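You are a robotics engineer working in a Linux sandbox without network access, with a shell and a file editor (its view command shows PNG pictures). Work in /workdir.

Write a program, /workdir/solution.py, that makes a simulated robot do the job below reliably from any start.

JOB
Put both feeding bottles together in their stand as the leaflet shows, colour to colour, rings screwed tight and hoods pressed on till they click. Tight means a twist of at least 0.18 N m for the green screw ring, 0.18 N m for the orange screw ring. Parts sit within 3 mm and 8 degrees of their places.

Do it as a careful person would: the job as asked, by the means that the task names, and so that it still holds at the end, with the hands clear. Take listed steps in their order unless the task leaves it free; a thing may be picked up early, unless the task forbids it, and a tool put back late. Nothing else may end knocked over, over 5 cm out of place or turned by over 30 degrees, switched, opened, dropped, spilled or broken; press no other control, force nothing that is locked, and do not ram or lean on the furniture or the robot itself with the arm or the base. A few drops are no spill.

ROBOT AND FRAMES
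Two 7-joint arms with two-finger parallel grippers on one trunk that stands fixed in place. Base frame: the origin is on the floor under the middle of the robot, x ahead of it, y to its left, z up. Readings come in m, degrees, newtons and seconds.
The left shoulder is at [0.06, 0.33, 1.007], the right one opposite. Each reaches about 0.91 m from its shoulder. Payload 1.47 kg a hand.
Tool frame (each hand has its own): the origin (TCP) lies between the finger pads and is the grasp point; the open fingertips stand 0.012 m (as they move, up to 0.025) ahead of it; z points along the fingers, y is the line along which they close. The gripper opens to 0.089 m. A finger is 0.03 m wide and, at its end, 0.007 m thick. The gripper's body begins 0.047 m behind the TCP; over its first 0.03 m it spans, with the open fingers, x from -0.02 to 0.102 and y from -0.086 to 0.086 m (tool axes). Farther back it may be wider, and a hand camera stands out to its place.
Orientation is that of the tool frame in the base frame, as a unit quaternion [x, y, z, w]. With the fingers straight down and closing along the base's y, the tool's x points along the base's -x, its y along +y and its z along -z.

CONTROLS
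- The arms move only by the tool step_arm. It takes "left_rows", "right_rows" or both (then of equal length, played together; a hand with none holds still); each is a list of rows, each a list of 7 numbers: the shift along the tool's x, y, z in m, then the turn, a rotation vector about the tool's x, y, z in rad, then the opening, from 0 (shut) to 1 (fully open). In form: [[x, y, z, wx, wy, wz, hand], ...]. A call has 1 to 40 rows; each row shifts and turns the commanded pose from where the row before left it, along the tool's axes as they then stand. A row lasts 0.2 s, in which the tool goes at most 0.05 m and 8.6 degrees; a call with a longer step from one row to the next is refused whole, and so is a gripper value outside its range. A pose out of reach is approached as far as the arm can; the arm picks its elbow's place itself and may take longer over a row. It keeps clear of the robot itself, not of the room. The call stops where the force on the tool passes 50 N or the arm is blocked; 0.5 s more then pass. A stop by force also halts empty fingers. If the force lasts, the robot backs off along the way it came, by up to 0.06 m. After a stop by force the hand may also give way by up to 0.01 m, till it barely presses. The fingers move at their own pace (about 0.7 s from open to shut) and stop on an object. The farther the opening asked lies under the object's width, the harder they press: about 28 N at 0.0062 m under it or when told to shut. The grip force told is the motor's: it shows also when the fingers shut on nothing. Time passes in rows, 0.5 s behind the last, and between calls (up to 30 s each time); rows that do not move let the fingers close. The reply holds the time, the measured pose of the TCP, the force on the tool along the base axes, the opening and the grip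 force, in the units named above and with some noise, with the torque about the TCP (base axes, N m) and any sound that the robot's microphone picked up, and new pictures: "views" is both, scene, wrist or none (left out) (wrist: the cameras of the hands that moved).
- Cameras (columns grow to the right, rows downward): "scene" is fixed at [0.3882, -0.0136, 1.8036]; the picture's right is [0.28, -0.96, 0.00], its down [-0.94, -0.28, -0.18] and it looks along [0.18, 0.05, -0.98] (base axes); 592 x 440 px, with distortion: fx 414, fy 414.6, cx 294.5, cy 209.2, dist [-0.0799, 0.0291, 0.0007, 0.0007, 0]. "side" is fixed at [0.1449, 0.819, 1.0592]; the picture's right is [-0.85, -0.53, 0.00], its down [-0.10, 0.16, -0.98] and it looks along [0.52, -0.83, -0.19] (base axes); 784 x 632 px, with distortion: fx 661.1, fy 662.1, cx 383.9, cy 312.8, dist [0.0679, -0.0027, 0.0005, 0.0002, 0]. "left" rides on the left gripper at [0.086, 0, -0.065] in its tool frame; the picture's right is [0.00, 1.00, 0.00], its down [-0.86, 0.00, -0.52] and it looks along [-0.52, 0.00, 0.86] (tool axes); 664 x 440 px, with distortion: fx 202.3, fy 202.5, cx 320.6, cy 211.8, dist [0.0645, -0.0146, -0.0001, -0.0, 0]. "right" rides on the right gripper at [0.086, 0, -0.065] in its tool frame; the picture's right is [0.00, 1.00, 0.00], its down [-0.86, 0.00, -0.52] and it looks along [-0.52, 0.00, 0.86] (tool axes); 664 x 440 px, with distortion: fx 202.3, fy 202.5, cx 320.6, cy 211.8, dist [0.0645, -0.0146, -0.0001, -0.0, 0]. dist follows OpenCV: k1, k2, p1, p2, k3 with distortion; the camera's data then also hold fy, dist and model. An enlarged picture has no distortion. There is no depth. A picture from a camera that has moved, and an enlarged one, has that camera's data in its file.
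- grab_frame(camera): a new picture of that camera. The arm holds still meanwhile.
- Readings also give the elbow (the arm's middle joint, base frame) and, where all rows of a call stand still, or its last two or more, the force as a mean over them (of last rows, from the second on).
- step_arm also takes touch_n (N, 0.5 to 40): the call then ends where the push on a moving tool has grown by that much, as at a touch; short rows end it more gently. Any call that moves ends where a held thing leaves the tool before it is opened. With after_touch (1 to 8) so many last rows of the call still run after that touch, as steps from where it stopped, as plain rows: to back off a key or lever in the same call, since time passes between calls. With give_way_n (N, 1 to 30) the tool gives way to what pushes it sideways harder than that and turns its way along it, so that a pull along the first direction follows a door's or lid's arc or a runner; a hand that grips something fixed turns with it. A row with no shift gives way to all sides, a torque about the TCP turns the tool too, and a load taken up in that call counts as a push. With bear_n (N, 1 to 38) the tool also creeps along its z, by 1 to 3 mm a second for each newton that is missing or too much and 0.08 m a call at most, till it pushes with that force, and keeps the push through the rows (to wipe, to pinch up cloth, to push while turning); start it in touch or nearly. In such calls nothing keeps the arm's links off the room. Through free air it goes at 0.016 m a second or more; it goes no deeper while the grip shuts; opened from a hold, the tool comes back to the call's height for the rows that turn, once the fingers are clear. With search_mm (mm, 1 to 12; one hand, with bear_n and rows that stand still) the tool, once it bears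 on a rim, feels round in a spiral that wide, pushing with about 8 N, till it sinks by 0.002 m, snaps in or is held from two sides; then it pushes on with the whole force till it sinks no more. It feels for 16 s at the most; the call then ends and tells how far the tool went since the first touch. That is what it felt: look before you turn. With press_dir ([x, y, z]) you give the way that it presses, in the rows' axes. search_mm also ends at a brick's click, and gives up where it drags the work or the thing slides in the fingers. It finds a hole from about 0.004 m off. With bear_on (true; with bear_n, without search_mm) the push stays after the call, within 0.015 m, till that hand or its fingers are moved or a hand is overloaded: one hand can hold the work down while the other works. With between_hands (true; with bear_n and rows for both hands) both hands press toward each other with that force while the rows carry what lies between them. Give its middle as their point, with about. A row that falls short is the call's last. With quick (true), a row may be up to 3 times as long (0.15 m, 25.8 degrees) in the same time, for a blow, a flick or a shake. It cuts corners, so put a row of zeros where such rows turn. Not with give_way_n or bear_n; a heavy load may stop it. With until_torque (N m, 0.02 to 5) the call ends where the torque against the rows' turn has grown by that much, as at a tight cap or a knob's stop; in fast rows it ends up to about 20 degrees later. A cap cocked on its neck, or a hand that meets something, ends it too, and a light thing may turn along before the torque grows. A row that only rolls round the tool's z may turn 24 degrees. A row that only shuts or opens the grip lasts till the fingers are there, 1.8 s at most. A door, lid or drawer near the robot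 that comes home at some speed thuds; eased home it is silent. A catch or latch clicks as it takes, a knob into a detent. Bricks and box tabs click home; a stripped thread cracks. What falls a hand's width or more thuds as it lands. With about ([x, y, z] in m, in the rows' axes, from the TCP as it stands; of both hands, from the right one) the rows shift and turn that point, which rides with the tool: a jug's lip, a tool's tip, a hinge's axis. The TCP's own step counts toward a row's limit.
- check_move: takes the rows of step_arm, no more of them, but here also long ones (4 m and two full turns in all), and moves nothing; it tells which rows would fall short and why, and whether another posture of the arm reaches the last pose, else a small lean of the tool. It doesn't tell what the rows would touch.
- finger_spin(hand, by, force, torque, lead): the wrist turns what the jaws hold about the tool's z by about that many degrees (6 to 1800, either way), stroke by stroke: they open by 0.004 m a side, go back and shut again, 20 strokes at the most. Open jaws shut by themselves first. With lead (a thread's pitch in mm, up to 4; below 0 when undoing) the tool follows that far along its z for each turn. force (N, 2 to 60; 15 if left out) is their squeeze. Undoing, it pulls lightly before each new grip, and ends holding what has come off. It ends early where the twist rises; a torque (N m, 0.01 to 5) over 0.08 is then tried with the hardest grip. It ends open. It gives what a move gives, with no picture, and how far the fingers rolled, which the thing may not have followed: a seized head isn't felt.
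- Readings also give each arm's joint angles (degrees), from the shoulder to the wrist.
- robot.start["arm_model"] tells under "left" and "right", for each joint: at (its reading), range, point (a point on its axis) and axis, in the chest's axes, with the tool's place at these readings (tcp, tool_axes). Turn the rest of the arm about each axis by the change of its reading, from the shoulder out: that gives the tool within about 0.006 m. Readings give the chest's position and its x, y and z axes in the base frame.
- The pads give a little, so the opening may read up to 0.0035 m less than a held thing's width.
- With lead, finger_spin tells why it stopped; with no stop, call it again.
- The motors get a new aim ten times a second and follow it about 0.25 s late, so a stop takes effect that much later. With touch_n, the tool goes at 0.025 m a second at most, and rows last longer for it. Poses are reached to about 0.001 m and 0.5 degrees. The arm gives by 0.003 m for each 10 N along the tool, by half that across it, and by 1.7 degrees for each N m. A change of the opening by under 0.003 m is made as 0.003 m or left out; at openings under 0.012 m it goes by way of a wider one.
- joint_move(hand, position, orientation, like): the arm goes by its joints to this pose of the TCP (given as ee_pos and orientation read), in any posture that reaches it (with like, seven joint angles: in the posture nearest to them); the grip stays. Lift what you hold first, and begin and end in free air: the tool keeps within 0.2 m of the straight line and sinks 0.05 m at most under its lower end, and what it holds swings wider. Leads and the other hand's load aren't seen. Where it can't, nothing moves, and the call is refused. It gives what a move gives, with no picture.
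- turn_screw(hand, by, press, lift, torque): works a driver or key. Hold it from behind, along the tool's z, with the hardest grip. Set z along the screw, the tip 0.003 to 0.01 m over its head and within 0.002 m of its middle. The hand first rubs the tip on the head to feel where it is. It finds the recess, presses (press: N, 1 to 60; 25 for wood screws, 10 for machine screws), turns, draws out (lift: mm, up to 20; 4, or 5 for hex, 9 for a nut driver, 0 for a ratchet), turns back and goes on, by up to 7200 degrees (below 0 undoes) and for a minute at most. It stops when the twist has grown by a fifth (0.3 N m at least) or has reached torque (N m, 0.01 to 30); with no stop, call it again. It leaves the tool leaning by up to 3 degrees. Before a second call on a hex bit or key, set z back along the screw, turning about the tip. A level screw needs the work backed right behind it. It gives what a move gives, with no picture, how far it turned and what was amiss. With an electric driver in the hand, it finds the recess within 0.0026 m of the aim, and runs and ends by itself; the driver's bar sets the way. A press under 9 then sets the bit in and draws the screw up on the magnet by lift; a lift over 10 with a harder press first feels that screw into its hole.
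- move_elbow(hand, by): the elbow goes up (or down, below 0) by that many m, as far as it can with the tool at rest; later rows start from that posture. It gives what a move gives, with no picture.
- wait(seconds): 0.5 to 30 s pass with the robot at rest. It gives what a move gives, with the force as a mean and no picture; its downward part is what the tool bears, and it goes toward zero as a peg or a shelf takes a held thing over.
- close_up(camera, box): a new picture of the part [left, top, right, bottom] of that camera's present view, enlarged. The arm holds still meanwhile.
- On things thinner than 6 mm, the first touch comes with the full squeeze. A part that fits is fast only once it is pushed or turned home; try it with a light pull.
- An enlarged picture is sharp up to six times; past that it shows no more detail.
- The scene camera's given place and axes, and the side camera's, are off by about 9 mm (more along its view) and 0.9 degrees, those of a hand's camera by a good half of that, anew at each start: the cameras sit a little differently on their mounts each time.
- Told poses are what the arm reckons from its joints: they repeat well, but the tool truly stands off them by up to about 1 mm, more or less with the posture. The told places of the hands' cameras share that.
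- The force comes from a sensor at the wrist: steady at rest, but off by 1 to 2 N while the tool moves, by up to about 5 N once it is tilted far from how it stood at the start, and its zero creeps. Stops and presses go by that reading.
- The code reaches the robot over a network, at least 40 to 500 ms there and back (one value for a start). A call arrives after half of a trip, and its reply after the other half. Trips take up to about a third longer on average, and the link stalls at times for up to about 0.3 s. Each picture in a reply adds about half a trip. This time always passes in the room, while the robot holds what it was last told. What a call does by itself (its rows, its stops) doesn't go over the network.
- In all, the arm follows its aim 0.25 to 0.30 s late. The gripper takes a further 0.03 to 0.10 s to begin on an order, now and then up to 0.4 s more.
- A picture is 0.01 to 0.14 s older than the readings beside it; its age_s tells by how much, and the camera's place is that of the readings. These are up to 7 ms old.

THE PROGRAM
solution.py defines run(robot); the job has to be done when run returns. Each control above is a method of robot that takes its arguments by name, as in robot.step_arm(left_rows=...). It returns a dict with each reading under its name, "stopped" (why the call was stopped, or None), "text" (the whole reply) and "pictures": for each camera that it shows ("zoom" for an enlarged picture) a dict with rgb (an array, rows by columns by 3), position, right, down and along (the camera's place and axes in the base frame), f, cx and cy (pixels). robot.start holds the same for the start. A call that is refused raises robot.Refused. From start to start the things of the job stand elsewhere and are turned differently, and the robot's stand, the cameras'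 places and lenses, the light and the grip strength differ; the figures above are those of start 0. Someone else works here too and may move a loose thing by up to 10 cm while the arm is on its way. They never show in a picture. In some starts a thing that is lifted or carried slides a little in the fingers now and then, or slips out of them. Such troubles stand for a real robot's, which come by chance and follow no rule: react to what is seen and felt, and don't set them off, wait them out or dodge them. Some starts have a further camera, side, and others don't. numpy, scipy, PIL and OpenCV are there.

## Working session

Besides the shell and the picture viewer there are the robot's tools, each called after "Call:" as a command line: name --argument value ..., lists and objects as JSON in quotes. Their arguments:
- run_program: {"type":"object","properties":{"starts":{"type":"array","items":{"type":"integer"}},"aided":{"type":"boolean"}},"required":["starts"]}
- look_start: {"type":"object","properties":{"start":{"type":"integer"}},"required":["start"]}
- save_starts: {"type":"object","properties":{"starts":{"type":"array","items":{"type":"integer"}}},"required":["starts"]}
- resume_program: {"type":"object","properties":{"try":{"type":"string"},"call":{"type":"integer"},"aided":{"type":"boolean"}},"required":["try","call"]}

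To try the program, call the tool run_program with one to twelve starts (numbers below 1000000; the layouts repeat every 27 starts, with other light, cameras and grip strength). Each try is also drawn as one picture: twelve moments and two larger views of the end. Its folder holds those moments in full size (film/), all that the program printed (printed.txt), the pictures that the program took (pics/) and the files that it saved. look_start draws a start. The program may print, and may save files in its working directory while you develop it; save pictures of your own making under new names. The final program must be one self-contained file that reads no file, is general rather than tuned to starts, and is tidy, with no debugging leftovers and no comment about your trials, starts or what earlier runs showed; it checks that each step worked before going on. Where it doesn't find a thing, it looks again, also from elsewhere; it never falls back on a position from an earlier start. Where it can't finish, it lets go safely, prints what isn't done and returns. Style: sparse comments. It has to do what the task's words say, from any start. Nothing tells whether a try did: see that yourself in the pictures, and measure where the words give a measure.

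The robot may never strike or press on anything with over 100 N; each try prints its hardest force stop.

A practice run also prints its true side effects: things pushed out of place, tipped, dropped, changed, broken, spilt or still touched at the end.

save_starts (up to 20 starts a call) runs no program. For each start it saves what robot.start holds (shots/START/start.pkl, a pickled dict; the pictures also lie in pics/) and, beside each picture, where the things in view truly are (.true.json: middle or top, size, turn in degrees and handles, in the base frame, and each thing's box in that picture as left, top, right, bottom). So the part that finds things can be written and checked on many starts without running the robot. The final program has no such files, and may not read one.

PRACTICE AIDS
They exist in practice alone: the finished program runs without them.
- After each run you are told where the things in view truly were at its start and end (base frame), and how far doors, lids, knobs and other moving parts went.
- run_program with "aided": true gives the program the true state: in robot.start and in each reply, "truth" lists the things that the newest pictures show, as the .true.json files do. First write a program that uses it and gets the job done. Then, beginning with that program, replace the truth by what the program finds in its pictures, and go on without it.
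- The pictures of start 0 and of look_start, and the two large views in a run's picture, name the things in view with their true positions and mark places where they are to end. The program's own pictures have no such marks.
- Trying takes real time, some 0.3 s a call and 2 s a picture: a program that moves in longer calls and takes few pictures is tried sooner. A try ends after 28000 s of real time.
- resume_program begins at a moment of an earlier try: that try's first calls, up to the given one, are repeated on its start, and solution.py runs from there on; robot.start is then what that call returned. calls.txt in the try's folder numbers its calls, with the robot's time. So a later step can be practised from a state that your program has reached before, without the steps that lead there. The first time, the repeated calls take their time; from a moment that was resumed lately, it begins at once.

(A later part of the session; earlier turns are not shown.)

Call:
run_program --starts '[178,179,180,181,182,183,184,185,186,187]' --aided false

```text
start 178: the program ran to its end; ended at 1098 s after 663 calls; force stops 0; side effects: none; picture: runs/035_start178/film.png
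truly, at the start (base frame, m): bottle stand middle [0.732, -0.179, 0.757], turned -106.0 degrees; green feeding bottle middle [0.611, -0.059, 0.799], turned 98.0 degrees; vent tube middle [0.807, -0.026, 0.755], turned 56.0 degrees; teat middle [0.567, -0.178, 0.761], turned 90.0 degrees; orange feeding bottle middle [0.545, -0.26, 0.799], turned 59.0 degrees; vent tube middle [0.819, -0.244, 0.754], turned -122.0 degrees; teat middle [0.574, -0.408, 0.761], turned -46.0 degrees; green screw ring middle [0.567, 0.037, 0.75], turned 135.0 degrees; green hood middle [0.753, -0.426, 0.765], turned -52.0 degrees; orange screw ring middle [0.685, -0.331, 0.75], turned -143.0 degrees; orange hood middle [0.606, 0.122, 0.765], turned -86.0 degrees; drip rack middle [0.724, 0.034, 0.774], turned -63.0 degrees; cone sieve middle [0.615, -0.57, 0.774], turned -90.0 degrees
truly, at the end (base frame, m): bottle stand middle [0.731, -0.177, 0.757], turned -105.0 degrees; green feeding bottle middle [0.743, -0.132, 0.809], turned 83.0 degrees; vent tube middle [0.743, -0.132, 0.845], turned 112.0 degrees; teat middle [0.743, -0.132, 0.892], turned 88.0 degrees; orange feeding bottle middle [0.72, -0.221, 0.809], turned 59.0 degrees; vent tube middle [0.72, -0.221, 0.845], turned -155.0 degrees; teat middle [0.72, -0.221, 0.892], turned -18.0 degrees; green screw ring middle [0.743, -0.132, 0.866], turned 23.0 degrees; green hood middle [0.743, -0.132, 0.895], turned -23.0 degrees; orange screw ring middle [0.72, -0.221, 0.866], turned 60.0 degrees; orange hood middle [0.72, -0.221, 0.895], turned -118.0 degrees; cone sieve middle [0.615, -0.57, 0.774], turned -90.0 degrees

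start 179: the program ran to its end; ended at 1087 s after 566 calls; force stops 0; side effects: none; picture: runs/035_start179/film.png
truly, at the start (base frame, m): bottle stand middle [0.619, -0.07, 0.757], turned -88.0 degrees; green feeding bottle middle [0.558, -0.37, 0.799], turned 11.0 degrees; vent tube middle [0.575, 0.117, 0.754], turned -12.0 degrees; teat middle [0.51, -0.024, 0.761], turned 18.0 degrees; orange feeding bottle middle [0.515, -0.274, 0.799], turned 53.0 degrees; vent tube middle [0.418, -0.01, 0.754], turned -114.0 degrees; teat middle [0.452, -0.135, 0.761], turned -143.0 degrees; green screw ring middle [0.434, 0.144, 0.75], turned 7.0 degrees; green hood middle [0.448, -0.376, 0.765], turned -2.0 degrees; orange screw ring middle [0.526, -0.174, 0.75], turned -177.0 degrees; orange hood middle [0.541, 0.213, 0.765], turned -168.0 degrees; cone sieve middle [0.465, -0.52, 0.774], turned -90.0 degrees; drip rack middle [0.65, 0.18, 0.774], turned -90.0 degrees; press bowl middle [0.629, -0.5, 0.773], turned -12.0 degrees; leaflet middle [0.806, -0.021, 0.873], turned -91.0 degrees; pulp cup middle [0.465, -0.63, 0.769], turned -90.0 degrees
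truly, at the end (base frame, m): bottle stand middle [0.619, -0.07, 0.757], turned -88.0 degrees; green feeding bottle middle [0.619, -0.023, 0.809], turned 40.0 degrees; vent tube middle [0.622, -0.115, 0.845], turned -174.0 degrees; teat middle [0.622, -0.115, 0.892], turned -13.0 degrees; orange feeding bottle middle [0.621, -0.115, 0.809], turned 84.0 degrees; vent tube middle [0.618, -0.023, 0.845], turned -14.0 degrees; teat middle [0.619, -0.023, 0.892], turned -143.0 degrees; green screw ring middle [0.619, -0.023, 0.866], turned 179.0 degrees; green hood middle [0.619, -0.023, 0.895], turned 28.0 degrees; orange screw ring middle [0.621, -0.115, 0.866], turned 8.0 degrees; orange hood middle [0.621, -0.115, 0.895], turned 162.0 degrees; cone sieve middle [0.465, -0.52, 0.774], turned -90.0 degrees; pulp cup middle [0.465, -0.63, 0.769], turned -90.0 degrees; press bowl middle [0.629, -0.5, 0.773], turned -12.0 degrees

start 180: the program ran to its end; ended at 1311 s after 716 calls; force stops 0; side effects: none; picture: runs/035_start180/film.png
truly, at the start (base frame, m): bottle stand middle [0.649, -0.076, 0.757], turned -91.0 degrees; green feeding bottle middle [0.532, -0.229, 0.799], turned -147.0 degrees; vent tube middle [0.756, 0.017, 0.754], turned -16.0 degrees; teat middle [0.453, 0.123, 0.761], turned 86.0 degrees; orange feeding bottle middle [0.631, -0.365, 0.799], turned -112.0 degrees; vent tube middle [0.641, 0.124, 0.754], turned -131.0 degrees; teat middle [0.724, -0.267, 0.761], turned 26.0 degrees; green screw ring middle [0.549, 0.046, 0.75], turned -115.0 degrees; green hood middle [0.483, -0.339, 0.765], turned -61.0 degrees; orange screw ring middle [0.511, -0.082, 0.75], turned -67.0 degrees; orange hood middle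 [0.456, 0.028, 0.765], turned 134.0 degrees; cone sieve middle [0.515, -0.52, 0.774], turned -90.0 degrees; press bowl middle [0.679, -0.5, 0.773], turned -12.0 degrees; pulp cup middle [0.515, -0.63, 0.769], turned -90.0 degrees; drip rack middle [0.687, 0.191, 0.774], turned -93.0 degrees; berry press crank middle [0.524, -0.752, 0.762], turned -84.0 degrees
truly, at the end (base frame, m): bottle stand middle [0.649, -0.075, 0.757], turned -91.0 degrees; green feeding bottle middle [0.65, -0.028, 0.809], turned -135.0 degrees; vent tube middle [0.65, -0.029, 0.845], turned 54.0 degrees; teat middle [0.651, -0.029, 0.892], turned 72.0 degrees; orange feeding bottle middle [0.649, -0.12, 0.809], turned -82.0 degrees; vent tube middle [0.649, -0.12, 0.845], turned 177.0 degrees; teat middle [0.65, -0.12, 0.892], turned 40.0 degrees; green screw ring middle [0.65, -0.028, 0.866], turned 57.0 degrees; green hood middle [0.65, -0.028, 0.895], turned 44.0 degrees; orange screw ring middle [0.649, -0.12, 0.866], turned 106.0 degrees; orange hood middle [0.649, -0.12, 0.895], turned 105.0 degrees; cone sieve middle [0.515, -0.52, 0.774], turned -90.0 degrees; pulp cup middle [0.515, -0.63, 0.769], turned -90.0 degrees; press bowl middle [0.679, -0.5, 0.773], turned -12.0 degrees

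start 181: the program ran to its end; ended at 1198 s after 753 calls; force stops 0; side effects: none; picture: runs/035_start181/film.png
truly, at the start (base frame, m): bottle stand middle [0.694, -0.078, 0.757], turned 12.0 degrees; green feeding bottle middle [0.711, -0.212, 0.799], turned -89.0 degrees; vent tube middle [0.699, 0.236, 0.755], turned -137.0 degrees; teat middle [0.607, -0.186, 0.761], turned -87.0 degrees; orange feeding bottle middle [0.554, -0.367, 0.799], turned -62.0 degrees; vent tube middle [0.847, 0.189, 0.754], turned -128.0 degrees; teat middle [0.594, 0.061, 0.761], turned -38.0 degrees; green screw ring middle [0.675, 0.041, 0.75], turned 9.0 degrees; green hood middle [0.664, -0.342, 0.765], turned 135.0 degrees; orange screw ring middle [0.519, -0.238, 0.75], turned 23.0 degrees; orange hood middle [0.585, 0.192, 0.765], turned -87.0 degrees; drip rack middle [0.745, 0.188, 0.774], turned -86.0 degrees; cone sieve middle [0.565, -0.52, 0.774], turned -90.0 degrees
truly, at the end (base frame, m): bottle stand middle [0.695, -0.077, 0.757], turned 12.0 degrees; green feeding bottle middle [0.651, -0.086, 0.809], turned -89.0 degrees; vent tube middle [0.651, -0.086, 0.845], turned -12.0 degrees; teat middle [0.65, -0.087, 0.892], turned -87.0 degrees; orange feeding bottle middle [0.741, -0.068, 0.809], turned -46.0 degrees; vent tube middle [0.741, -0.068, 0.845], turned -24.0 degrees; teat middle [0.741, -0.068, 0.892], turned -53.0 degrees; green screw ring middle [0.651, -0.086, 0.866], turned -178.0 degrees; green hood middle [0.651, -0.086, 0.895], turned 150.0 degrees; orange screw ring middle [0.741, -0.068, 0.866], turned -152.0 degrees; orange hood middle [0.741, -0.068, 0.895], turned -117.0 degrees; cone sieve middle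 [0.565, -0.52, 0.774], turned -90.0 degrees; pulp cup middle [0.565, -0.63, 0.769], turned -90.0 degrees

start 182: the program ran to its end; ended at 1287 s after 764 calls; force stops 0; side effects: none; picture: runs/035_start182/film.png
truly, at the start (base frame, m): bottle stand middle [0.754, -0.111, 0.757], turned -111.0 degrees; green feeding bottle middle [0.541, -0.153, 0.799], turned -53.0 degrees; vent tube middle [0.621, 0.193, 0.754], turned 177.0 degrees; teat middle [0.676, 0.195, 0.761], turned -180.0 degrees; orange feeding bottle middle [0.667, -0.372, 0.799], turned 21.0 degrees; vent tube middle [0.595, 0.053, 0.754], turned 132.0 degrees; teat middle [0.638, -0.142, 0.761], turned 132.0 degrees; green screw ring middle [0.532, 0.129, 0.75], turned -85.0 degrees; green hood middle [0.551, -0.43, 0.765], turned 3.0 degrees; orange screw ring middle [0.591, -0.266, 0.75], turned -125.0 degrees; orange hood middle [0.629, -0.057, 0.765], turned -65.0 degrees; cone sieve middle [0.565, -0.57, 0.774], turned -90.0 degrees; drip rack middle [0.75, 0.13, 0.774], turned -90.0 degrees; press bowl middle [0.729, -0.55, 0.773], turned -12.0 degrees
truly, at the end (base frame, m): bottle stand middle [0.755, -0.11, 0.757], turned -112.0 degrees; green feeding bottle middle [0.772, -0.067, 0.809], turned -50.0 degrees; vent tube middle [0.772, -0.066, 0.845], turned 77.0 degrees; teat middle [0.738, -0.152, 0.892], turned 167.0 degrees; orange feeding bottle middle [0.739, -0.152, 0.809], turned 36.0 degrees; vent tube middle [0.738, -0.152, 0.845], turned -8.0 degrees; teat middle [0.772, -0.066, 0.892], turned 124.0 degrees; green screw ring middle [0.772, -0.067, 0.866], turned 72.0 degrees; green hood middle [0.772, -0.067, 0.895], turned 34.0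 degrees; orange screw ring middle [0.739, -0.152, 0.866], turned 77.0 degrees; orange hood middle [0.739, -0.152, 0.895], turned -79.0 degrees; cone sieve middle [0.565, -0.57, 0.774], turned -90.0 degrees; pulp cup middle [0.565, -0.68, 0.769], turned -90.0 degrees

start 183: the program ran to its end; ended at 955 s after 603 calls; force stops 0; side effects: none; picture: runs/035_start183/film.png
truly, at the start (base frame, m): bottle stand middle [0.644, 0.041, 0.757], turned -88.0 degrees; green feeding bottle middle [0.622, -0.227, 0.799], turned 58.0 degrees; vent tube middle [0.451, 0.245, 0.754], turned 130.0 degrees; teat middle [0.537, 0.092, 0.761], turned 2.0 degrees; orange feeding bottle middle [0.51, -0.097, 0.799], turned 21.0 degrees; vent tube middle [0.762, 0.116, 0.754], turned -18.0 degrees; teat middle [0.557, 0.152, 0.761], turned -14.0 degrees; green screw ring middle [0.602, 0.225, 0.75], turned 104.0 degrees; green hood middle [0.526, -0.008, 0.765], turned 157.0 degrees; orange screw ring middle [0.49, -0.2, 0.75], turned -25.0 degrees; orange hood middle [0.579, 0.345, 0.765], turned 59.0 degrees; cone sieve middle [0.515, -0.42, 0.774], turned -90.0 degrees; drip rack middle [0.7, 0.28, 0.774], turned -90.0 degrees; press bowl middle [0.679, -0.4, 0.773], turned -12.0 degrees
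truly, at the end (base frame, m): bottle stand middle [0.646, 0.042, 0.757], turned -88.0 degrees; green feeding bottle middle [0.645, 0.088, 0.809], turned 75.0 degrees; vent tube middle [0.645, 0.088, 0.845], turned -16.0 degrees; teat middle [0.648, -0.003, 0.892], turned -15.0 degrees; orange feeding bottle middle [0.648, -0.004, 0.809], turned 36.0 degrees; vent tube middle [0.648, -0.003, 0.845], turned 168.0 degrees; teat middle [0.645, 0.089, 0.892], turned -47.0 degrees; green screw ring middle [0.645, 0.088, 0.866], turned -69.0 degrees; green hood middle [0.645, 0.088, 0.895], turned 172.0 degrees; orange screw ring middle [0.648, -0.004, 0.866], turned 174.0 degrees; orange hood middle [0.648, -0.004, 0.895], turned 14.0 degrees; cone sieve middle [0.515, -0.42, 0.774], turned -90.0 degrees; pulp cup middle [0.515, -0.53, 0.769], turned -90.0 degrees; berry press crank middle [0.524, -0.652, 0.762], turned -84.0 degrees; press bowl middle [0.679, -0.4, 0.773], turned -12.0 degrees

start 184: the program ran to its end; ended at 897 s after 560 calls; force stops 0; side effects: none; picture: runs/035_start184/film.png
truly, at the start (base frame, m): bottle stand middle [0.548, 0.139, 0.757], turned 106.0 degrees; green feeding bottle middle [0.478, -0.106, 0.799], turned 0.0 degrees; vent tube middle [0.38, 0.354, 0.754], turned 113.0 degrees; teat middle [0.487, 0.388, 0.761], turned 15.0 degrees; orange feeding bottle middle [0.367, -0.059, 0.799], turned -95.0 degrees; vent tube middle [0.715, 0.422, 0.754], turned -98.0 degrees; teat middle [0.438, 0.07, 0.761], turned -11.0 degrees; green screw ring middle [0.379, 0.15, 0.75], turned 63.0 degrees; green hood middle [0.386, -0.147, 0.765], turned 115.0 degrees; orange screw ring middle [0.643, -0.185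, 0.75], turned -173.0 degrees; orange hood middle [0.492, 0.297, 0.765], turned 33.0 degrees; drip rack middle [0.612, 0.343, 0.774], turned -103.0 degrees; press bowl middle [0.579, -0.35, 0.773], turned -12.0 degrees; cone sieve middle [0.415, -0.37, 0.774], turned -90.0 degrees; leaflet middle [0.794, 0.095, 0.873], turned -90.0 degrees
truly, at the end (base frame, m): bottle stand middle [0.548, 0.139, 0.757], turned 107.0 degrees; green feeding bottle middle [0.562, 0.095, 0.809], turned 14.0 degrees; vent tube middle [0.536, 0.184, 0.845], turned 151.0 degrees; teat middle [0.536, 0.184, 0.892], turned -17.0 degrees; orange feeding bottle middle [0.536, 0.183, 0.809], turned -66.0 degrees; vent tube middle [0.563, 0.095, 0.845], turned -128.0 degrees; teat middle [0.562, 0.094, 0.892], turned -1.0 degrees; green screw ring middle [0.562, 0.095, 0.866], turned -129.0 degrees; green hood middle [0.562, 0.095, 0.895], turned 131.0 degrees; orange screw ring middle [0.536, 0.183, 0.866], turned 49.0 degrees; orange hood middle [0.536, 0.183, 0.895], turned 33.0 degrees; cone sieve middle [0.415, -0.37, 0.774], turned -90.0 degrees; pulp cup middle [0.415, -0.48, 0.769], turned -90.0 degrees; berry press crank middle [0.424, -0.602, 0.762], turned -84.0 degrees; press bowl middle [0.579, -0.35, 0.773], turned -12.0 degrees; berry press foot middle [0.57, -0.595, 0.854], turned -90.0 degrees

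start 185: the program ran to its end; ended at 1031 s after 688 calls; force stops 0; side effects: none; picture: runs/035_start185/film.png
truly, at the start (base frame, m): bottle stand middle [0.682, -0.031, 0.757], turned -179.0 degrees; green feeding bottle middle [0.641, -0.191, 0.799], turned -86.0 degrees; vent tube middle [0.481, 0.038, 0.754], turned -148.0 degrees; teat middle [0.457, -0.212, 0.761], turned -108.0 degrees; orange feeding bottle middle [0.493, -0.31, 0.799], turned -62.0 degrees; vent tube middle [0.467, 0.129, 0.754], turned -105.0 degrees; teat middle [0.532, -0.093, 0.761], turned -20.0 degrees; green screw ring middle [0.541, -0.185, 0.75], turned 49.0 degrees; green hood middle [0.724, -0.25, 0.765], turned 160.0 degrees; orange screw ring middle [0.696, 0.065, 0.75], turned 99.0 degrees; orange hood middle [0.567, 0.096, 0.765], turned -69.0 degrees; pulp cup middle [0.515, -0.63, 0.769], turned -90.0 degrees; cone sieve middle [0.515, -0.52, 0.774], turned -90.0 degrees; berry press crank middle [0.524, -0.752, 0.762], turned -84.0 degrees; drip rack middle [0.7, 0.18, 0.774], turned -90.0 degrees; juice cup middle [0.515, -0.87, 0.769], turned -90.0 degrees
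truly, at the end (base frame, m): bottle stand middle [0.682, -0.031, 0.757], turned -179.0 degrees; green feeding bottle middle [0.729, -0.03, 0.809], turned -73.0 degrees; vent tube middle [0.637, -0.03, 0.845], turned 149.0 degrees; teat middle [0.729, -0.03, 0.892], turned -97.0 degrees; orange feeding bottle middle [0.637, -0.031, 0.809], turned -30.0 degrees; vent tube middle [0.729, -0.03, 0.845], turned -43.0 degrees; teat middle [0.637, -0.03, 0.892], turned 28.0 degrees; green screw ring middle [0.729, -0.03, 0.866], turned -110.0 degrees; green hood middle [0.729, -0.03, 0.895], turned -169.0 degrees; orange screw ring middle [0.637, -0.031, 0.866], turned -162.0 degrees; orange hood middle [0.637, -0.031, 0.895], turned -83.0 degrees; cone sieve middle [0.515, -0.52, 0.774], turned -90.0 degrees; pulp cup middle [0.515, -0.63, 0.769], turned -90.0 degrees; press bowl middle [0.679, -0.5, 0.773], turned -12.0 degrees

start 186: the program ran to its end; ended at 973 s after 647 calls; force stops 0; side effects: none; picture: runs/035_start186/film.png
truly, at the start (base frame, m): bottle stand middle [0.718, 0.166, 0.757], turned 161.0 degrees; green feeding bottle middle [0.695, -0.109, 0.799], turned -76.0 degrees; vent tube middle [0.622, 0.423, 0.754], turned -96.0 degrees; teat middle [0.6, 0.058, 0.761], turned -93.0 degrees; orange feeding bottle middle [0.516, -0.037, 0.799], turned 150.0 degrees; vent tube middle [0.712, 0.016, 0.754], turned 148.0 degrees; teat middle [0.615, -0.056, 0.761], turned -115.0 degrees; green screw ring middle [0.565, 0.329, 0.75], turned -80.0 degrees; green hood middle [0.6, -0.173, 0.765], turned 165.0 degrees; orange screw ring middle [0.511, 0.111, 0.75], turned 97.0 degrees; orange hood middle [0.563, 0.212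, 0.765], turned 102.0 degrees; drip rack middle [0.661, 0.34, 0.774], turned -90.0 degrees; cone sieve middle [0.565, -0.37, 0.774], turned -90.0 degrees; press bowl middle [0.729, -0.35, 0.773], turned -12.0 degrees
truly, at the end (base frame, m): bottle stand middle [0.718, 0.166, 0.757], turned 161.0 degrees; green feeding bottle middle [0.762, 0.15, 0.809], turned -65.0 degrees; vent tube middle [0.763, 0.15, 0.845], turned 141.0 degrees; teat middle [0.763, 0.151, 0.892], turned -78.0 degrees; orange feeding bottle middle [0.675, 0.181, 0.809], turned -162.0 degrees; vent tube middle [0.675, 0.18, 0.845], turned 152.0 degrees; teat middle [0.676, 0.181, 0.892], turned -96.0 degrees; green screw ring middle [0.762, 0.15, 0.866], turned 82.0 degrees; green hood middle [0.762, 0.15, 0.895], turned -172.0 degrees; orange screw ring middle [0.675, 0.181, 0.866], turned -56.0 degrees; orange hood middle [0.675, 0.181, 0.895], turned 57.0 degrees; cone sieve middle [0.565, -0.37, 0.774], turned -90.0 degrees; pulp cup middle [0.565, -0.48, 0.769], turned -90.0 degrees; berry press crank middle [0.574, -0.602, 0.762], turned -84.0 degrees; drip rack middle [0.661, 0.34, 0.774], turned -90.0 degrees

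start 187: the program ran to its end; ended at 893 s after 567 calls; force stops 0; side effects: none; picture: runs/035_start187/film.png
truly, at the start (base frame, m): bottle stand middle [0.56, -0.042, 0.757], turned -76.0 degrees; green feeding bottle middle [0.615, -0.368, 0.799], turned 8.0 degrees; vent tube middle [0.49, 0.112, 0.754], turned 145.0 degrees; teat middle [0.379, -0.159, 0.761], turned 23.0 degrees; orange feeding bottle middle [0.524, -0.316, 0.799], turned 165.0 degrees; vent tube middle [0.633, 0.267, 0.754], turned 29.0 degrees; teat middle [0.599, -0.215, 0.761], turned -21.0 degrees; green screw ring middle [0.446, 0.03, 0.75], turned -106.0 degrees; green hood middle [0.384, -0.324, 0.765], turned 10.0 degrees; orange screw ring middle [0.374, -0.067, 0.75], turned -111.0 degrees; orange hood middle [0.365, 0.192, 0.765], turned 141.0 degrees; cone sieve middle [0.415, -0.52, 0.774], turned -90.0 degrees; press bowl middle [0.579, -0.5, 0.773], turned -12.0 degrees; drip rack middle [0.568, 0.157, 0.774], turned -94.0 degrees; pulp cup middle [0.415, -0.63, 0.769], turned -90.0 degrees
truly, at the end (base frame, m): bottle stand middle [0.56, -0.041, 0.757], turned -75.0 degrees; green feeding bottle middle [0.548, 0.004, 0.809], turned 23.0 degrees; vent tube middle [0.572, -0.085, 0.845], turned -121.0 degrees; teat middle [0.548, 0.004, 0.892], turned 23.0 degrees; orange feeding bottle middle [0.572, -0.085, 0.809], turned -149.0 degrees; vent tube middle [0.548, 0.004, 0.845], turned 140.0 degrees; teat middle [0.572, -0.085, 0.892], turned -32.0 degrees; green screw ring middle [0.548, 0.004, 0.866], turned 65.0 degrees; green hood middle [0.548, 0.004, 0.895], turned 40.0 degrees; orange screw ring middle [0.572, -0.085, 0.866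], turned 59.0 degrees; orange hood middle [0.572, -0.085, 0.895], turned 111.0 degrees; cone sieve middle [0.415, -0.52, 0.774], turned -90.0 degrees; pulp cup middle [0.415, -0.63, 0.769], turned -90.0 degrees; press bowl middle [0.579, -0.5, 0.773], turned -12.0 degrees
```

```bash
cd /workdir && cp solution.py tmp/solution_035.py && cp -r src src_035 && ls runs/035_start178 && wc -c runs/035_start*/printed.txt && head -c 1500 runs/035_start178/calls.txt && echo && tail -n 30 runs/035_start178/calls.txt | cut -c1-260
```

```text
calls.txt
film
film.png
pics
printed.txt
solution.py
0 runs/035_start178/printed.txt
0 runs/035_start179/printed.txt
0 runs/035_start180/printed.txt
0 runs/035_start181/printed.txt
0 runs/035_start182/printed.txt
0 runs/035_start183/printed.txt
0 runs/035_start184/printed.txt
0 runs/035_start185/printed.txt
0 runs/035_start186/printed.txt
0 runs/035_start187/printed.txt
0 total
1 4.5 s joint_move
2 5.6 s wait
3 10.2 s joint_move
4 11.3 s wait
5 13.0 s step_arm
6 13.1 s close_up
7 14.5 s step_arm
8 14.6 s close_up
9 16.8 s joint_move
10 17.9 s wait
11 18.0 s close_up
12 19.0 s joint_move
13 20.1 s wait
14 20.2 s close_up
15 22.0 s joint_move
16 23.1 s wait
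17 23.1 s close_up
18 24.4 s joint_move
19 25.5 s wait
20 25.6 s close_up
21 27.9 s joint_move
22 29.0 s wait
23 29.1 s close_up
24 31.2 s joint_move
25 32.3 s wait
26 32.4 s close_up
27 34.2 s joint_move
28 35.3 s wait
29 35.4 s close_up
30 36.7 s joint_move
31 37.8 s wait
32 40.7 s joint_move
33 41.8 s wait
34 44.3 s step_arm
35 44.4 s close_up
36 46.1 s step_arm
37 46.2 s close_up
38 48.3 s joint_move
39 49.4 s wait
40 49.5 s close_up
41 50.5 s joint_move
42 51.6 s wait
43 51.7 s close_up
44 53.5 s joint_move
45 54.6 s wait
46 54.7 s close_up
47 56.0 s joint_move
48 57.1 s wait
49 57.1 s close_up
50 58.9 s joint_move
51 60.0 s wait
52 60.1 s close_up
53 61.4 s joint_move
54 62.5 s wait
55 62.6 s close_up
56 64.5 s joint_move
57 65.6 s wait
58 65.7 s close_up
59 97.6 s step_arm
60 100.1 s joint_move
61 101.7 s joint_move
62 102.8 s wait
63 102.9 s close_up
64 107.9 s step_arm
65 108.0 s close_up
66 108.9 s step_arm
67 112.8 s step_arm
68 114.6 s step_arm
69 115.6 s step_arm
70 118.3 s step_arm
71 120.0 s step_arm
72 120.0 s close_up
73 130.9 s joint_move
74 131.9 s wait
75 132.0 s close_up
76 133.2 s step_arm
77 140.4 s step_arm
78 141.6 s step_arm
79 142.9 s step_arm
80 144.7 s step_arm
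81 151.7
634 1056.5 s step_arm
635 1056.6 s close_up
636 1057.9 s step_arm
637 1064.2 s step_arm
638 1064.3 s close_up
639 1065.8 s step_arm
640 1067.0 s step_arm
641 1068.5 s step_arm
642 1068.5 s close_up
643 1070.9 s step_arm
644 1072.8 s joint_move
645 1073.9 s wait
646 1074.0 s close_up
647 1075.1 s step_arm
648 1077.2 s step_arm
649 1078.4 s step_arm
650 1083.2 s step_arm
651 1084.1 s step_arm
652 1084.9 s step_arm
653 1085.8 s step_arm
654 1086.6 s step_arm
655 1087.5 s step_arm
656 1088.3 s step_arm
657 1089.2 s step_arm
658 1090.0 s step_arm
659 1090.8 s step_arm
660 1091.7 s step_arm
661 1094.7 s step_arm
662 1097.2 s joint_move
663 1098.3 s wait
```

View /workdir/runs/035_start180/film.png

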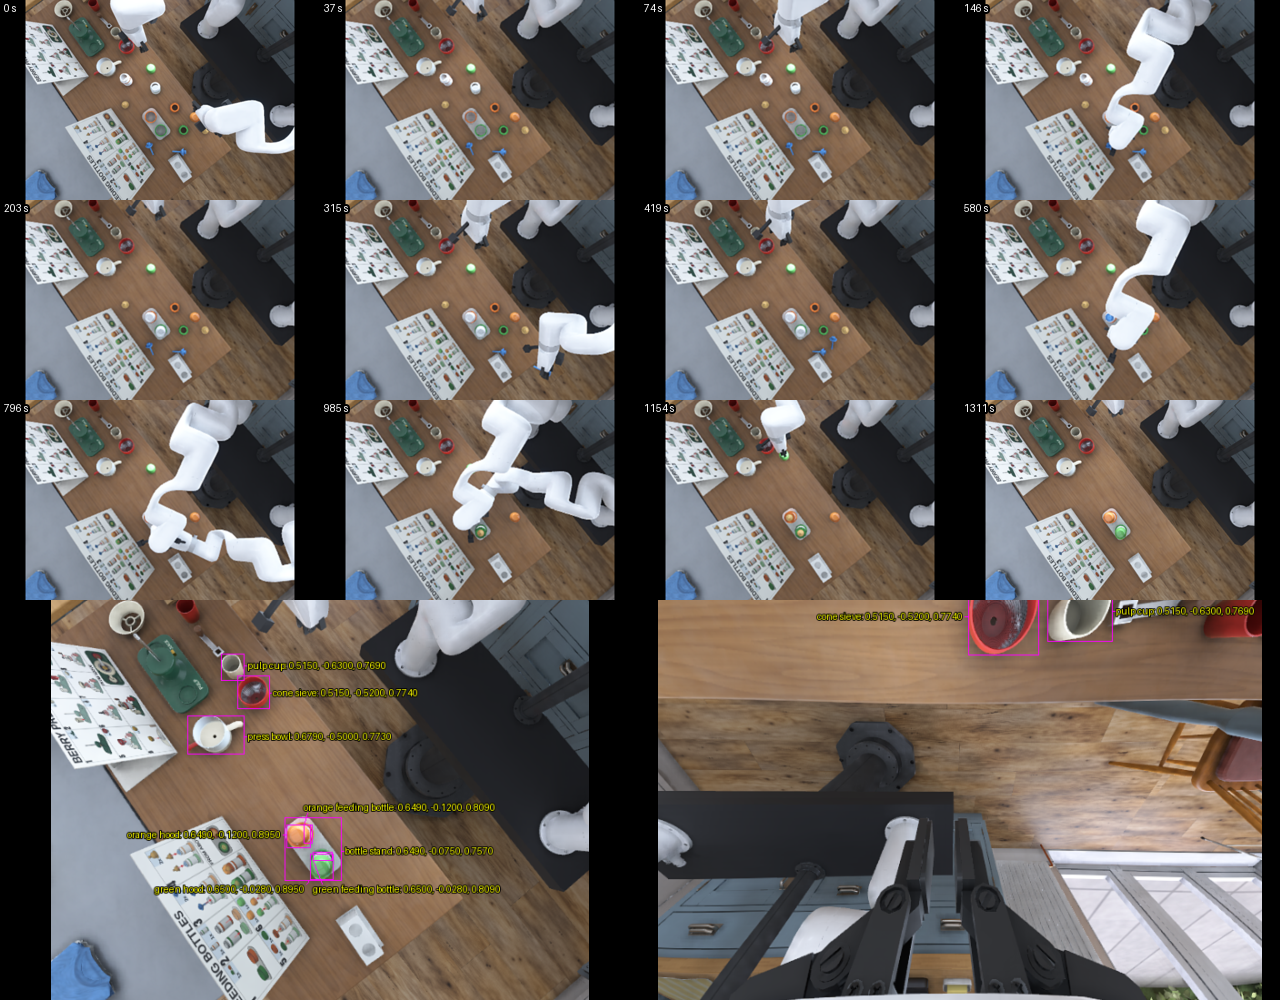

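```bash
cd /workdir && wc -l src/*.py && cat src/80_job.py
```

```text
  237 src/10_kin.py
  210 src/20_shapes.py
  269 src/30_vision.py
  241 src/40_survey.py
   84 src/50_scene.py
  222 src/60_rig.py
  291 src/70_plan.py
  417 src/80_job.py
 1971 total


# ---------------------------------------------------------------- the job

# Places from which each hand looks over its side of the table, with the tool's tilt.
OUTLOOKS = (((0.46, 0.11, 1.06), 12), ((0.63, 0.11, 1.07), 8), ((0.68, 0.11, 1.08), 22),
            ((0.68, 0.37, 1.08), 22), ((0.63, 0.37, 1.07), 8), ((0.46, 0.37, 1.06), 12))
WIDE = [100, 0, 540, 292]
SNUG, TIGHT, AWKWARD = 0.08, 0.29, 45


class Job:
    def __init__(self, robot):
        self.scene = Scene()
        self.rig = Rig(robot, self.scene)

    # ------------------------------------------------------------ looking

    def survey(self):
        """Look over the whole table: check what is known, find what is missing, and map the rest."""
        rig, scene, views = self.rig, self.scene, []
        for hand in rig.hands:
            if hand.held and scene.has_stand():
                self.put_down(hand, scene.stacks[0])
        for hand in rig.hands:
            rig.park(rig.other(hand))
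            if hand.camera is MOUNT:
                camera = rig.calibrate(hand)
                rig.travel(hand, hand.posture(*OUTLOOKS[0]))
                hand.wood, hand.camera = wood_colour(rig.view(hand, WIDE)), camera
            for place, tilt in OUTLOOKS[:3 if hand.held else None]:
                aside = np.clip(rig.chance(3) / 100, (-0.04, -0.04, 0), (0.01, 0.04, 0.02))
                rig.travel(hand, hand.posture(place + aside, tilt))
                views.append(rig.view(hand, WIDE))
                views[-1].robot = np.vstack([views[-1].robot, carried(hand.pose, hand.load(0.008))])
        with scene.supposing(gone=[hand.held for hand in rig.hands]):
            scene.update(views)
        if not scene.has_stand():
            raise Trouble("the stand is not to be seen")

    def pinpoint(self, view, thing, span):
        """Find a loose part or a stack again near its place, if the picture shows enough of it."""
        scene, others = self.scene, self.scene.things(thing)
        seen = len(visible_outline(thing, view, others)[0])
        found, support = refine(thing, [view], others)
        if seen < 25 or (seen < 70 and support < 0.8 and match(thing, [view], others)[0] > 0.3):
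            return
        if support < 0.8:
            farther, better = refine(settle(thing, [view], others, span)[1], [view], others)
            if better > support + 0.1:
                found, support = farther, better
        moved = np.linalg.norm(found.middle - thing.middle) > 7 * MM or angle(found.axis, thing.axis) > 12
        if support < 0.5 or (moved and thing in scene.stacks):
            thing.lose()
            raise Trouble(f"the {thing} is not where it was")
        thing.pose = found.pose
        if moved:
            raise Trouble(f"the {thing} has moved")

    def feel(self, hand, view):
        """Find how the part sits in the fingers, where it can only slide and swing between the pads."""
        if not self.rig.grips(hand, hand.grasp):
            raise Trouble(f"the {hand.held} has slipped out")
        axes, others = hand.pose[:3, :3] @ turn(X, -90), self.scene.things(hand.held)
        squash = min(1, hand.opening / hand.grasp.width) if hand.held.kind == "teat" else 1
        part = hand.held.at(about(hand.held.middle, axes @ np.diag([1, 1, squash]) @ axes.T) @ hand.held.pose)
        pivot = hand.pose[:3, 3] + 0.015 * hand.pose[:3, 2]

        def fitted(trial, play=3):
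            trial, support = fit_thing(trial, [view], others, (play, play, 0.4, 0.3, 0.3, 2.5 * play), axes=axes,
                                       spans=np.geomspace(play, 0.6, 4))
            slid = np.linalg.norm(trial.middle - part.middle) / MM + angle(trial.axis, part.axis) / 2
            edges = len(visible_outline(trial, view, others)[0]) * (support - 0.7)
            likeness = match(trial, [view], others)[0] + contour(trial, [view], others)[0]
            return edges + 30 * likeness - 2.5 * np.sqrt(slid), support, trial

        fits = [fitted(part, 1), fitted(part)]
        for swing, enough in ((48, 0.88), (120, 0.6)):
            if max(fits, key=merit)[1] < enough:
                coarse = search(part, [view], others, pivot, range(-swing, swing + 1, 8), 0.02, axes)[1]
                fits.append(fitted(search(coarse, [view], others, pivot, (-4, 0, 4), 0.005, axes)[1]))
                trials = traces(part, view, others, pivot, range(-swing, swing + 1, 3), 0.024, axes)
                fits += [fitted(trial, 1) for trial in trials]
        _, support, found = max(fits, key=merit)
        if support < 0.45:
            raise Trouble(f"the {part} is not seen in the fingers")
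        hand.held.pose = found.pose @ inverse(part.pose) @ hand.held.pose
        hand.grip = inverse(hand.pose) @ hand.held.pose

    def vantage(self, hand, joints, stack):
        """Go to the posture, or to one near it from which the hand's camera sees more, and find the stack again."""
        rig, tool = self.rig, hand.arm.forward(joints)
        ways = np.array([-0.12 * tool[:3, 2] * (1, 1, 0), 0.09 * tool[:3, 1], 0.05 * UP])
        offsets = lattice((0, 1), (0, -1, 1), (0, 1), 0)[:, :3] @ ways
        tools = shifted(tool, offsets)
        postures, reached = hand.arm.solve(tools, joints, 10, posture=False)
        seen = np.zeros(len(tools))
        for k in np.flatnonzero(reached & (rig.clearance(hand, postures) > 0.01)):
            load = [hand.held.at(tools[k] @ hand.grip)] if hand.held else []
            others = self.scene.things(stack, hand.held) + load
            seen[k] = len(visible_outline(stack, rig.sight(hand, tools[k]), others)[0])
        rig.travel(hand, postures[np.argmax(np.minimum(seen, 150) / (1 + 8 * np.linalg.norm(offsets, axis=1)))])
        self.regard(hand, stack)

    def regard(self, hand, stack):
        view = self.rig.look(hand, [stack, hand.held] if hand.held else [stack])
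        if hand.held:
            self.feel(hand, view)
        self.pinpoint(view, stack, 0.02)

    # ------------------------------------------------------------ handling parts

    def grip(self, hand, grasp, thing):
        self.rig.jaws(hand, grasp.order)
        if not self.rig.grips(hand, grasp):
            raise Trouble(f"the fingers did not close on the {thing}")

    def let_go(self, hand, rise):
        hand.held = None
        self.rig.jaws(hand, min(hand.opening + PLAY + 2 * MM, FULL_OPENING))
        for goal in backed_off(hand.pose, np.array([STRADDLE, rise])):
            self.rig.slide(hand, goal, 0.015)

    def pick(self, plan, part):
        rig, hand = self.rig, plan.hand
        rig.park(rig.other(hand))
        rig.jaws(hand, plan.grasp.width + PLAY)
        rig.travel(hand, plan.joints)
        self.pinpoint(rig.look(hand, [part], 0.04), part, 0.02)
        tool = part.pose @ plan.grip
        near = max(STRADDLE, part.cloud[:, 2].max() - TABLE + 0.012 - headroom(carried(tool, hand.spheres())))
        rig.slide(hand, backed_off(tool, near, plan.slant), 0.005, touch_n=5)
        self.pinpoint(rig.look(hand, [part]), part, 0.008)
        tool = part.pose @ plan.grip
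        hand.haven = backed_off(tool, near, plan.slant)
        rig.slide(hand, hand.haven)
        rig.slide(hand, tool, 0.003, touch_n=4)
        self.grip(hand, plan.grasp, part)
        hand.held, hand.grasp, hand.grip = part, plan.grasp, inverse(hand.pose) @ part.pose
        hand.grip[1, 3] = inverse(plan.grip)[1, 3]
        hand.haven, top = shifted(hand.aim, np.array(plan_lift(rig, hand)))
        rig.slide(hand, hand.haven, 0.005, touch_n=6)
        hand.haven = None
        rig.slide(hand, top, 0.015)
        self.feel(hand, rig.look(hand, [part]))

    def put_down(self, hand, stack):
        rig, part = self.rig, hand.held
        plan = plan_put(rig, hand, stack)
        rig.travel(hand, plan.joints)
        with contextlib.suppress(Trouble):
            self.feel(hand, rig.look(hand, [part]))
        tool = landing(hand, plan.grip)[0]
        rig.slide(hand, shifted(tool, 0.1 * UP))
        rig.lower(hand, shifted(tool, -MM * UP), 0.006)
        if (hand.pose - tool)[2, 3] > 0.02:
            raise Trouble(f"something is in the way of the {part}")
        self.let_go(hand, RISE)
        part.pose = at_rest(plan.grip)

    def relocate(self, part, stack, plan):
        """Move a part to a place from which it is more easily brought to the stack."""
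        self.pick(plan, part)
        self.put_down(plan.hand, stack)

    def make_room(self, part, stack):
        """Move away a neighbour that keeps the hands from the part."""
        others = [other for other in self.scene.loose if other is not part and other.pose is not None]
        for other in sorted(others, key=lambda other: np.linalg.norm(other.middle - part.middle))[:3]:
            with self.scene.supposing(gone=[other]):
                helps = np.isfinite(plan_fetch(self.rig, part).cost)
            plan = plan_fetch(self.rig, other) if helps else None
            if plan and np.isfinite(plan.cost):
                return self.relocate(other, stack, plan)
        raise Trouble(f"no hand can take the {part}")

    def clear_way(self):
        """Bring forward the parts that the growing stacks would put out of reach."""
        rig, scene, kinds = self.rig, self.scene, list(SEATS)
        for part in [part for part in scene.loose if part.kind != "bottle" and part.pose is not None]:
            earlier = kinds[:kinds.index(part.kind)]
            with scene.supposing([other for other in scene.loose if other.kind in earlier], earlier + [part.kind]):
                later = plan_fetch(rig, part).cost
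            if later > AWKWARD and (plan := plan_fetch(rig, part)).cost < later - 20:
                self.relocate(part, scene.stacks[0], plan)

    def seat(self, hand, stack):
        rig, part = self.rig, hand.held
        rise = stack.shape.height + 0.012 - SEATS[part.kind]
        plan = cheapest(rig, hand, hand.grasp, ROLLS, *rate(
            rig, hand, seat_pose(part, stack) @ ROLLS @ inverse(hand.grip), hand.grasp.width, LIFT, [part, stack]))
        if np.isinf(plan.cost):
            self.put_down(hand, stack)
            raise Trouble(f"the {part} had to be put down")
        self.vantage(hand, plan.joints, stack)

        def tool(height):
            return shifted(seat_pose(part, stack) @ plan.grip @ inverse(hand.grip), height * UP)

        rig.slide(hand, shifted(tool(rise), UP * max(0, (hand.aim - tool(rise))[2, 3])))
        rig.slide(hand, tool(rise))
        self.regard(hand, stack)
        hand.haven = tool(rise)
        rig.slide(hand, tool(rise - 0.004))
        # A vent tube finds the last of its way down the bottle's neck by itself.
        within = 9 * MM if part.kind == "vent tube" else 3 * MM
        for stir in (0, 0.8, 1.2, 1.6, 1.2, 2):
            fall = overhang(part.kind, hand.grasp.width, inverse(hand.grip))
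            touched = rig.lower(hand, tool(fall or -within - 4 * MM), within + 0.019, stir * MM)
            self.feel(hand, rig.look(hand, [part]))
            if (touched or fall) and seated(part, stack, 3 * MM if fall else within, fall):
                break
            if angle(part.axis, UP) > 6 + 2 * within / MM:
                raise Trouble(f"the {part} has been pushed askew")
        else:
            raise Trouble(f"the {part} did not go down onto its seat")
        hand.haven = None
        self.let_go(hand, LIFT)
        self.inspect(hand, part, stack)

    def inspect(self, hand, part, stack):
        """See that a part just let go sits on its seat, and is not cocked over the rim."""
        part.pose = seat_pose(part, stack)
        views, others, fits = [self.rig.look(hand, [part])], self.scene.things(part), []
        rim = part.foot + BRIMS.get(part.kind, 0) * UP
        for tilt, side in [(0, X)] + [(13, side) for side in turn(UP, range(0, 360, 45))[:, 0]]:
            trial = part.at(about(rim + 0.02 * side, turn(np.cross(UP, side), tilt)) @ part.pose)
            trial, support = fit_thing(trial, views, others, (1.5, 1.5, 1.5, 2, 2, 0))
            rating = rated(trial, support, views, others)[0]
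            fits.append((rating - tilt / 160, support > 0.75 or rating > 0.09, trial.pose))
        _, seen, part.pose = max(fits, key=merit)
        if not (seen and seated(part, stack, 3.5 * MM)):
            part.lose()
            raise Trouble(f"the {part} does not sit right")

    def add(self, kind, stack):
        """Bring a part of this kind onto the stack."""
        rig, scene = self.rig, self.scene
        parts = [part for part in scene.loose if part.pose is not None
                 and (part.kind, part.colour) == (kind, PAINTS.get(kind, stack.colour))]
        for hand in rig.hands:
            if hand.held and (hand.held not in parts or hand.grasp not in GRASPS[kind] or rig.setbacks % 3 == 2):
                self.put_down(hand, stack)
        if not parts:
            raise Trouble(f"no {kind} for the {stack} is to be seen")
        hand = next((hand for hand in rig.hands if hand.held), None)
        part = hand.held if hand else next((part for part in parts if seated(part, stack, 3.5 * MM)), None)
        if not part:
            transfer = functools.partial(plan_transfer, rig, stack=stack)
            plan, part = easiest(parts, transfer)
            if plan.cost > AWKWARD:
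                fetch, part = easiest(parts, functools.partial(plan_fetch, rig))
                if np.isinf(fetch.cost):
                    self.make_room(part, stack)
                elif fetch.cost < plan.cost - 15:
                    self.relocate(part, stack, fetch)
                plan, part = easiest(parts, transfer)
            if np.isinf(plan.cost):
                raise Trouble(f"no hand can bring the {part} to the stand")
            hand = plan.hand
            self.pick(plan, part)
        if hand:
            self.seat(hand, stack)
        scene.loose.remove(part)
        heap(stack, kind)

    # ------------------------------------------------------------ working on a stack

    def reach(self, plan, stack, rise):
        """Look at the stack and come down to this height over the planned pose."""
        rig, hand = self.rig, plan.hand
        rig.jaws(hand, plan.grasp.width + PLAY)
        self.vantage(hand, plan.joints, stack)
        tool = stack.pose @ plan.grip
        rig.slide(hand, shifted(tool, UP * (hand.aim - tool)[2, 3]))
        rig.slide(hand, shifted(tool, rise * UP), 0.005, touch_n=5)

    def tighten(self, stack):
        """One hand holds the bottle while the other turns the ring, in short steps with the twist read after each."""
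        rig, ring = self.rig, stack.shape.layers[-1]
        hold, screw, stroke = plan_hold(rig, stack)
        holder, hand, sunk = hold.hand, screw.hand, SEATS[ring.kind] - ring.foot[2]
        rig.park(hand)
        self.reach(hold, stack, 0)
        self.grip(holder, HOLDING, f"{stack.colour} bottle")
        self.reach(screw, stack, -sunk)

        def tool(degrees, depth):
            return stack.pose @ pose(-min(depth, THREAD + MM) * UP, turn(UP, -degrees)) @ screw.grip

        def twist():
            return (hand.torque + np.cross(hand.pose[:3, 3] - stack.foot, hand.force))[2]

        snug, most = sunk > 0, 0
        for _ in range(1100 // stroke):
            self.grip(hand, SCREWING, ring)
            slack, turned = twist(), 0
            while turned < stroke and most < TIGHT:
                ahead = min(3 if snug else 15, int(stroke - turned))
                way = turned + np.linspace(0, ahead, 2 + ahead // 6)[1:]
                if rig.play(hand, [tool(degrees, sunk + PITCH * degrees / 360) for degrees in way]):
                    raise Trouble(f"the hand was stopped at the {ring}")
                turned, most = way[-1], twist() - slack
                snug = most > SNUG or (snug and turned < 15)
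            sunk = THREAD if most >= TIGHT else min(sunk + PITCH * turned / 360, THREAD)
            heap(stack, ring.kind, sunk)
            rig.jaws(hand, SCREWING.width + PLAY)
            if most >= TIGHT:
                break
            rig.play(hand, [tool(degrees, sunk) for degrees in np.linspace(turned, 0, 2 + int(turned / 7.5))[1:]])
        else:
            raise Trouble(f"the {ring} does not get tight")
        self.let_go(hand, RISE)
        sunk = self.gauge(hand, stack)
        rig.park(hand)
        self.let_go(holder, RISE + 0.02)
        heap(stack, ring.kind, THREAD if sunk > THREAD / 2 else sunk)
        if sunk < THREAD / 2:
            raise Trouble(f"the {ring} stands too high")

    def gauge(self, hand, stack):
        """How far the ring is seen to have gone down its thread."""
        view, depths, supports = self.rig.look(hand, [stack]), np.linspace(THREAD, 0, 4), []
        for depth in depths:
            heap(stack, "screw ring", depth)
            supports.append(refine(stack, [view], self.scene.things(stack))[1])
        return depths[np.argmax(supports)]

    def press(self, stack):
        """Push on the hood with the fingertips, harder bit by bit, till it clicks."""
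        rig = self.rig

        def clicked():
            return any("snap" in sound for sound in rig.sounds)

        plan = best(cheapest(rig, hand, PRESSING, PRESSING.grips, *rate(
            rig, hand, stack.pose @ PRESSING.grips, PRESSING.width, 0.05, [stack])) for hand in rig.hands)
        if np.isinf(plan.cost):
            raise Trouble(f"no hand can press the {stack.colour} hood")
        hand = plan.hand
        rig.park(rig.other(hand))
        self.reach(plan, stack, 0.015)
        rig.jaws(hand, PRESSING.order)
        free = hand.force
        rig.lower(hand, shifted(hand.aim, -0.02 * UP), 0.02)
        for _ in range(40):
            push = hand.force - free
            if clicked() or push[2] > 46:
                break
            rig.play(hand, [shifted(hand.aim, np.append(np.clip(0.3 * push[:2], -1, 1), -2) * MM)])
        rig.slide(hand, shifted(hand.pose, 0.04 * UP), 0.005)
        if not clicked():
            raise Trouble(f"the {stack.colour} hood did not click")
        rig.sounds.clear()

    # ------------------------------------------------------------ the order of work

    def recover(self):
        """After a setback: let go of all but a loose part that is still held, and get clear."""
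        rig = self.rig
        for hand in sorted(rig.hands, key=lambda hand: -hand.pose[2, 3]):
            if hand.held and not rig.grips(hand, hand.grasp):
                hand.held.lose()
                hand.held = None
            if not hand.held and hand.pinch > 0.8:
                rig.jaws(hand, min(hand.opening + PLAY, FULL_OPENING))
            if hand.haven is not None:
                haven, hand.haven = hand.haven, None
                rig.play(hand, line(hand.aim, haven, 0.005))
            rise = 0.2 - headroom(carried(hand.pose, hand.spheres()))
            if rise > 0:
                rig.play(hand, line(hand.aim, shifted(hand.pose, rise * UP), 0.01))
                hand.aim = hand.pose
            if np.linalg.norm((hand.pose - rig.other(hand).pose)[:3, 3]) < 0.3:
                rig.park(hand)

    def persist(self, step, *arguments):
        for self.rig.setbacks in range(8):
            try:
                if self.rig.setbacks:
                    self.recover()
                    if step != self.survey and (self.scene.missing() or self.rig.setbacks == 4):
                        self.survey()
                return step(*arguments)
            except Trouble as trouble:
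                reason = trouble
        raise reason

    def steps(self):
        yield "table looked over", self.survey
        yield "parts behind the stand brought forward", self.clear_way
        stacks = self.scene.stacks
        for kind in SEATS:
            for stack in stacks:
                yield f"{kind} on the {stack.colour} side", self.add, kind, stack
                if kind == "hood":
                    yield f"{stack.colour} hood pressed on", self.press, stack
            if kind == "screw ring":
                for stack in stacks:
                    yield f"{stack.colour} ring screwed tight", self.tighten, stack


def run(robot):
    job = Job(robot)
    steps = list(job.steps())
    try:
        while steps:
            job.persist(*steps[0][1:])
            steps.pop(0)
    except Trouble as trouble:
        print(f"Gave up: {trouble}. Not done: {'; '.join(step[0] for step in steps)}.")
    for hand in job.rig.hands:
        with contextlib.suppress(Trouble):
            job.recover()
            if hand.held:
                job.put_down(hand, None)
            job.rig.park(hand)
```

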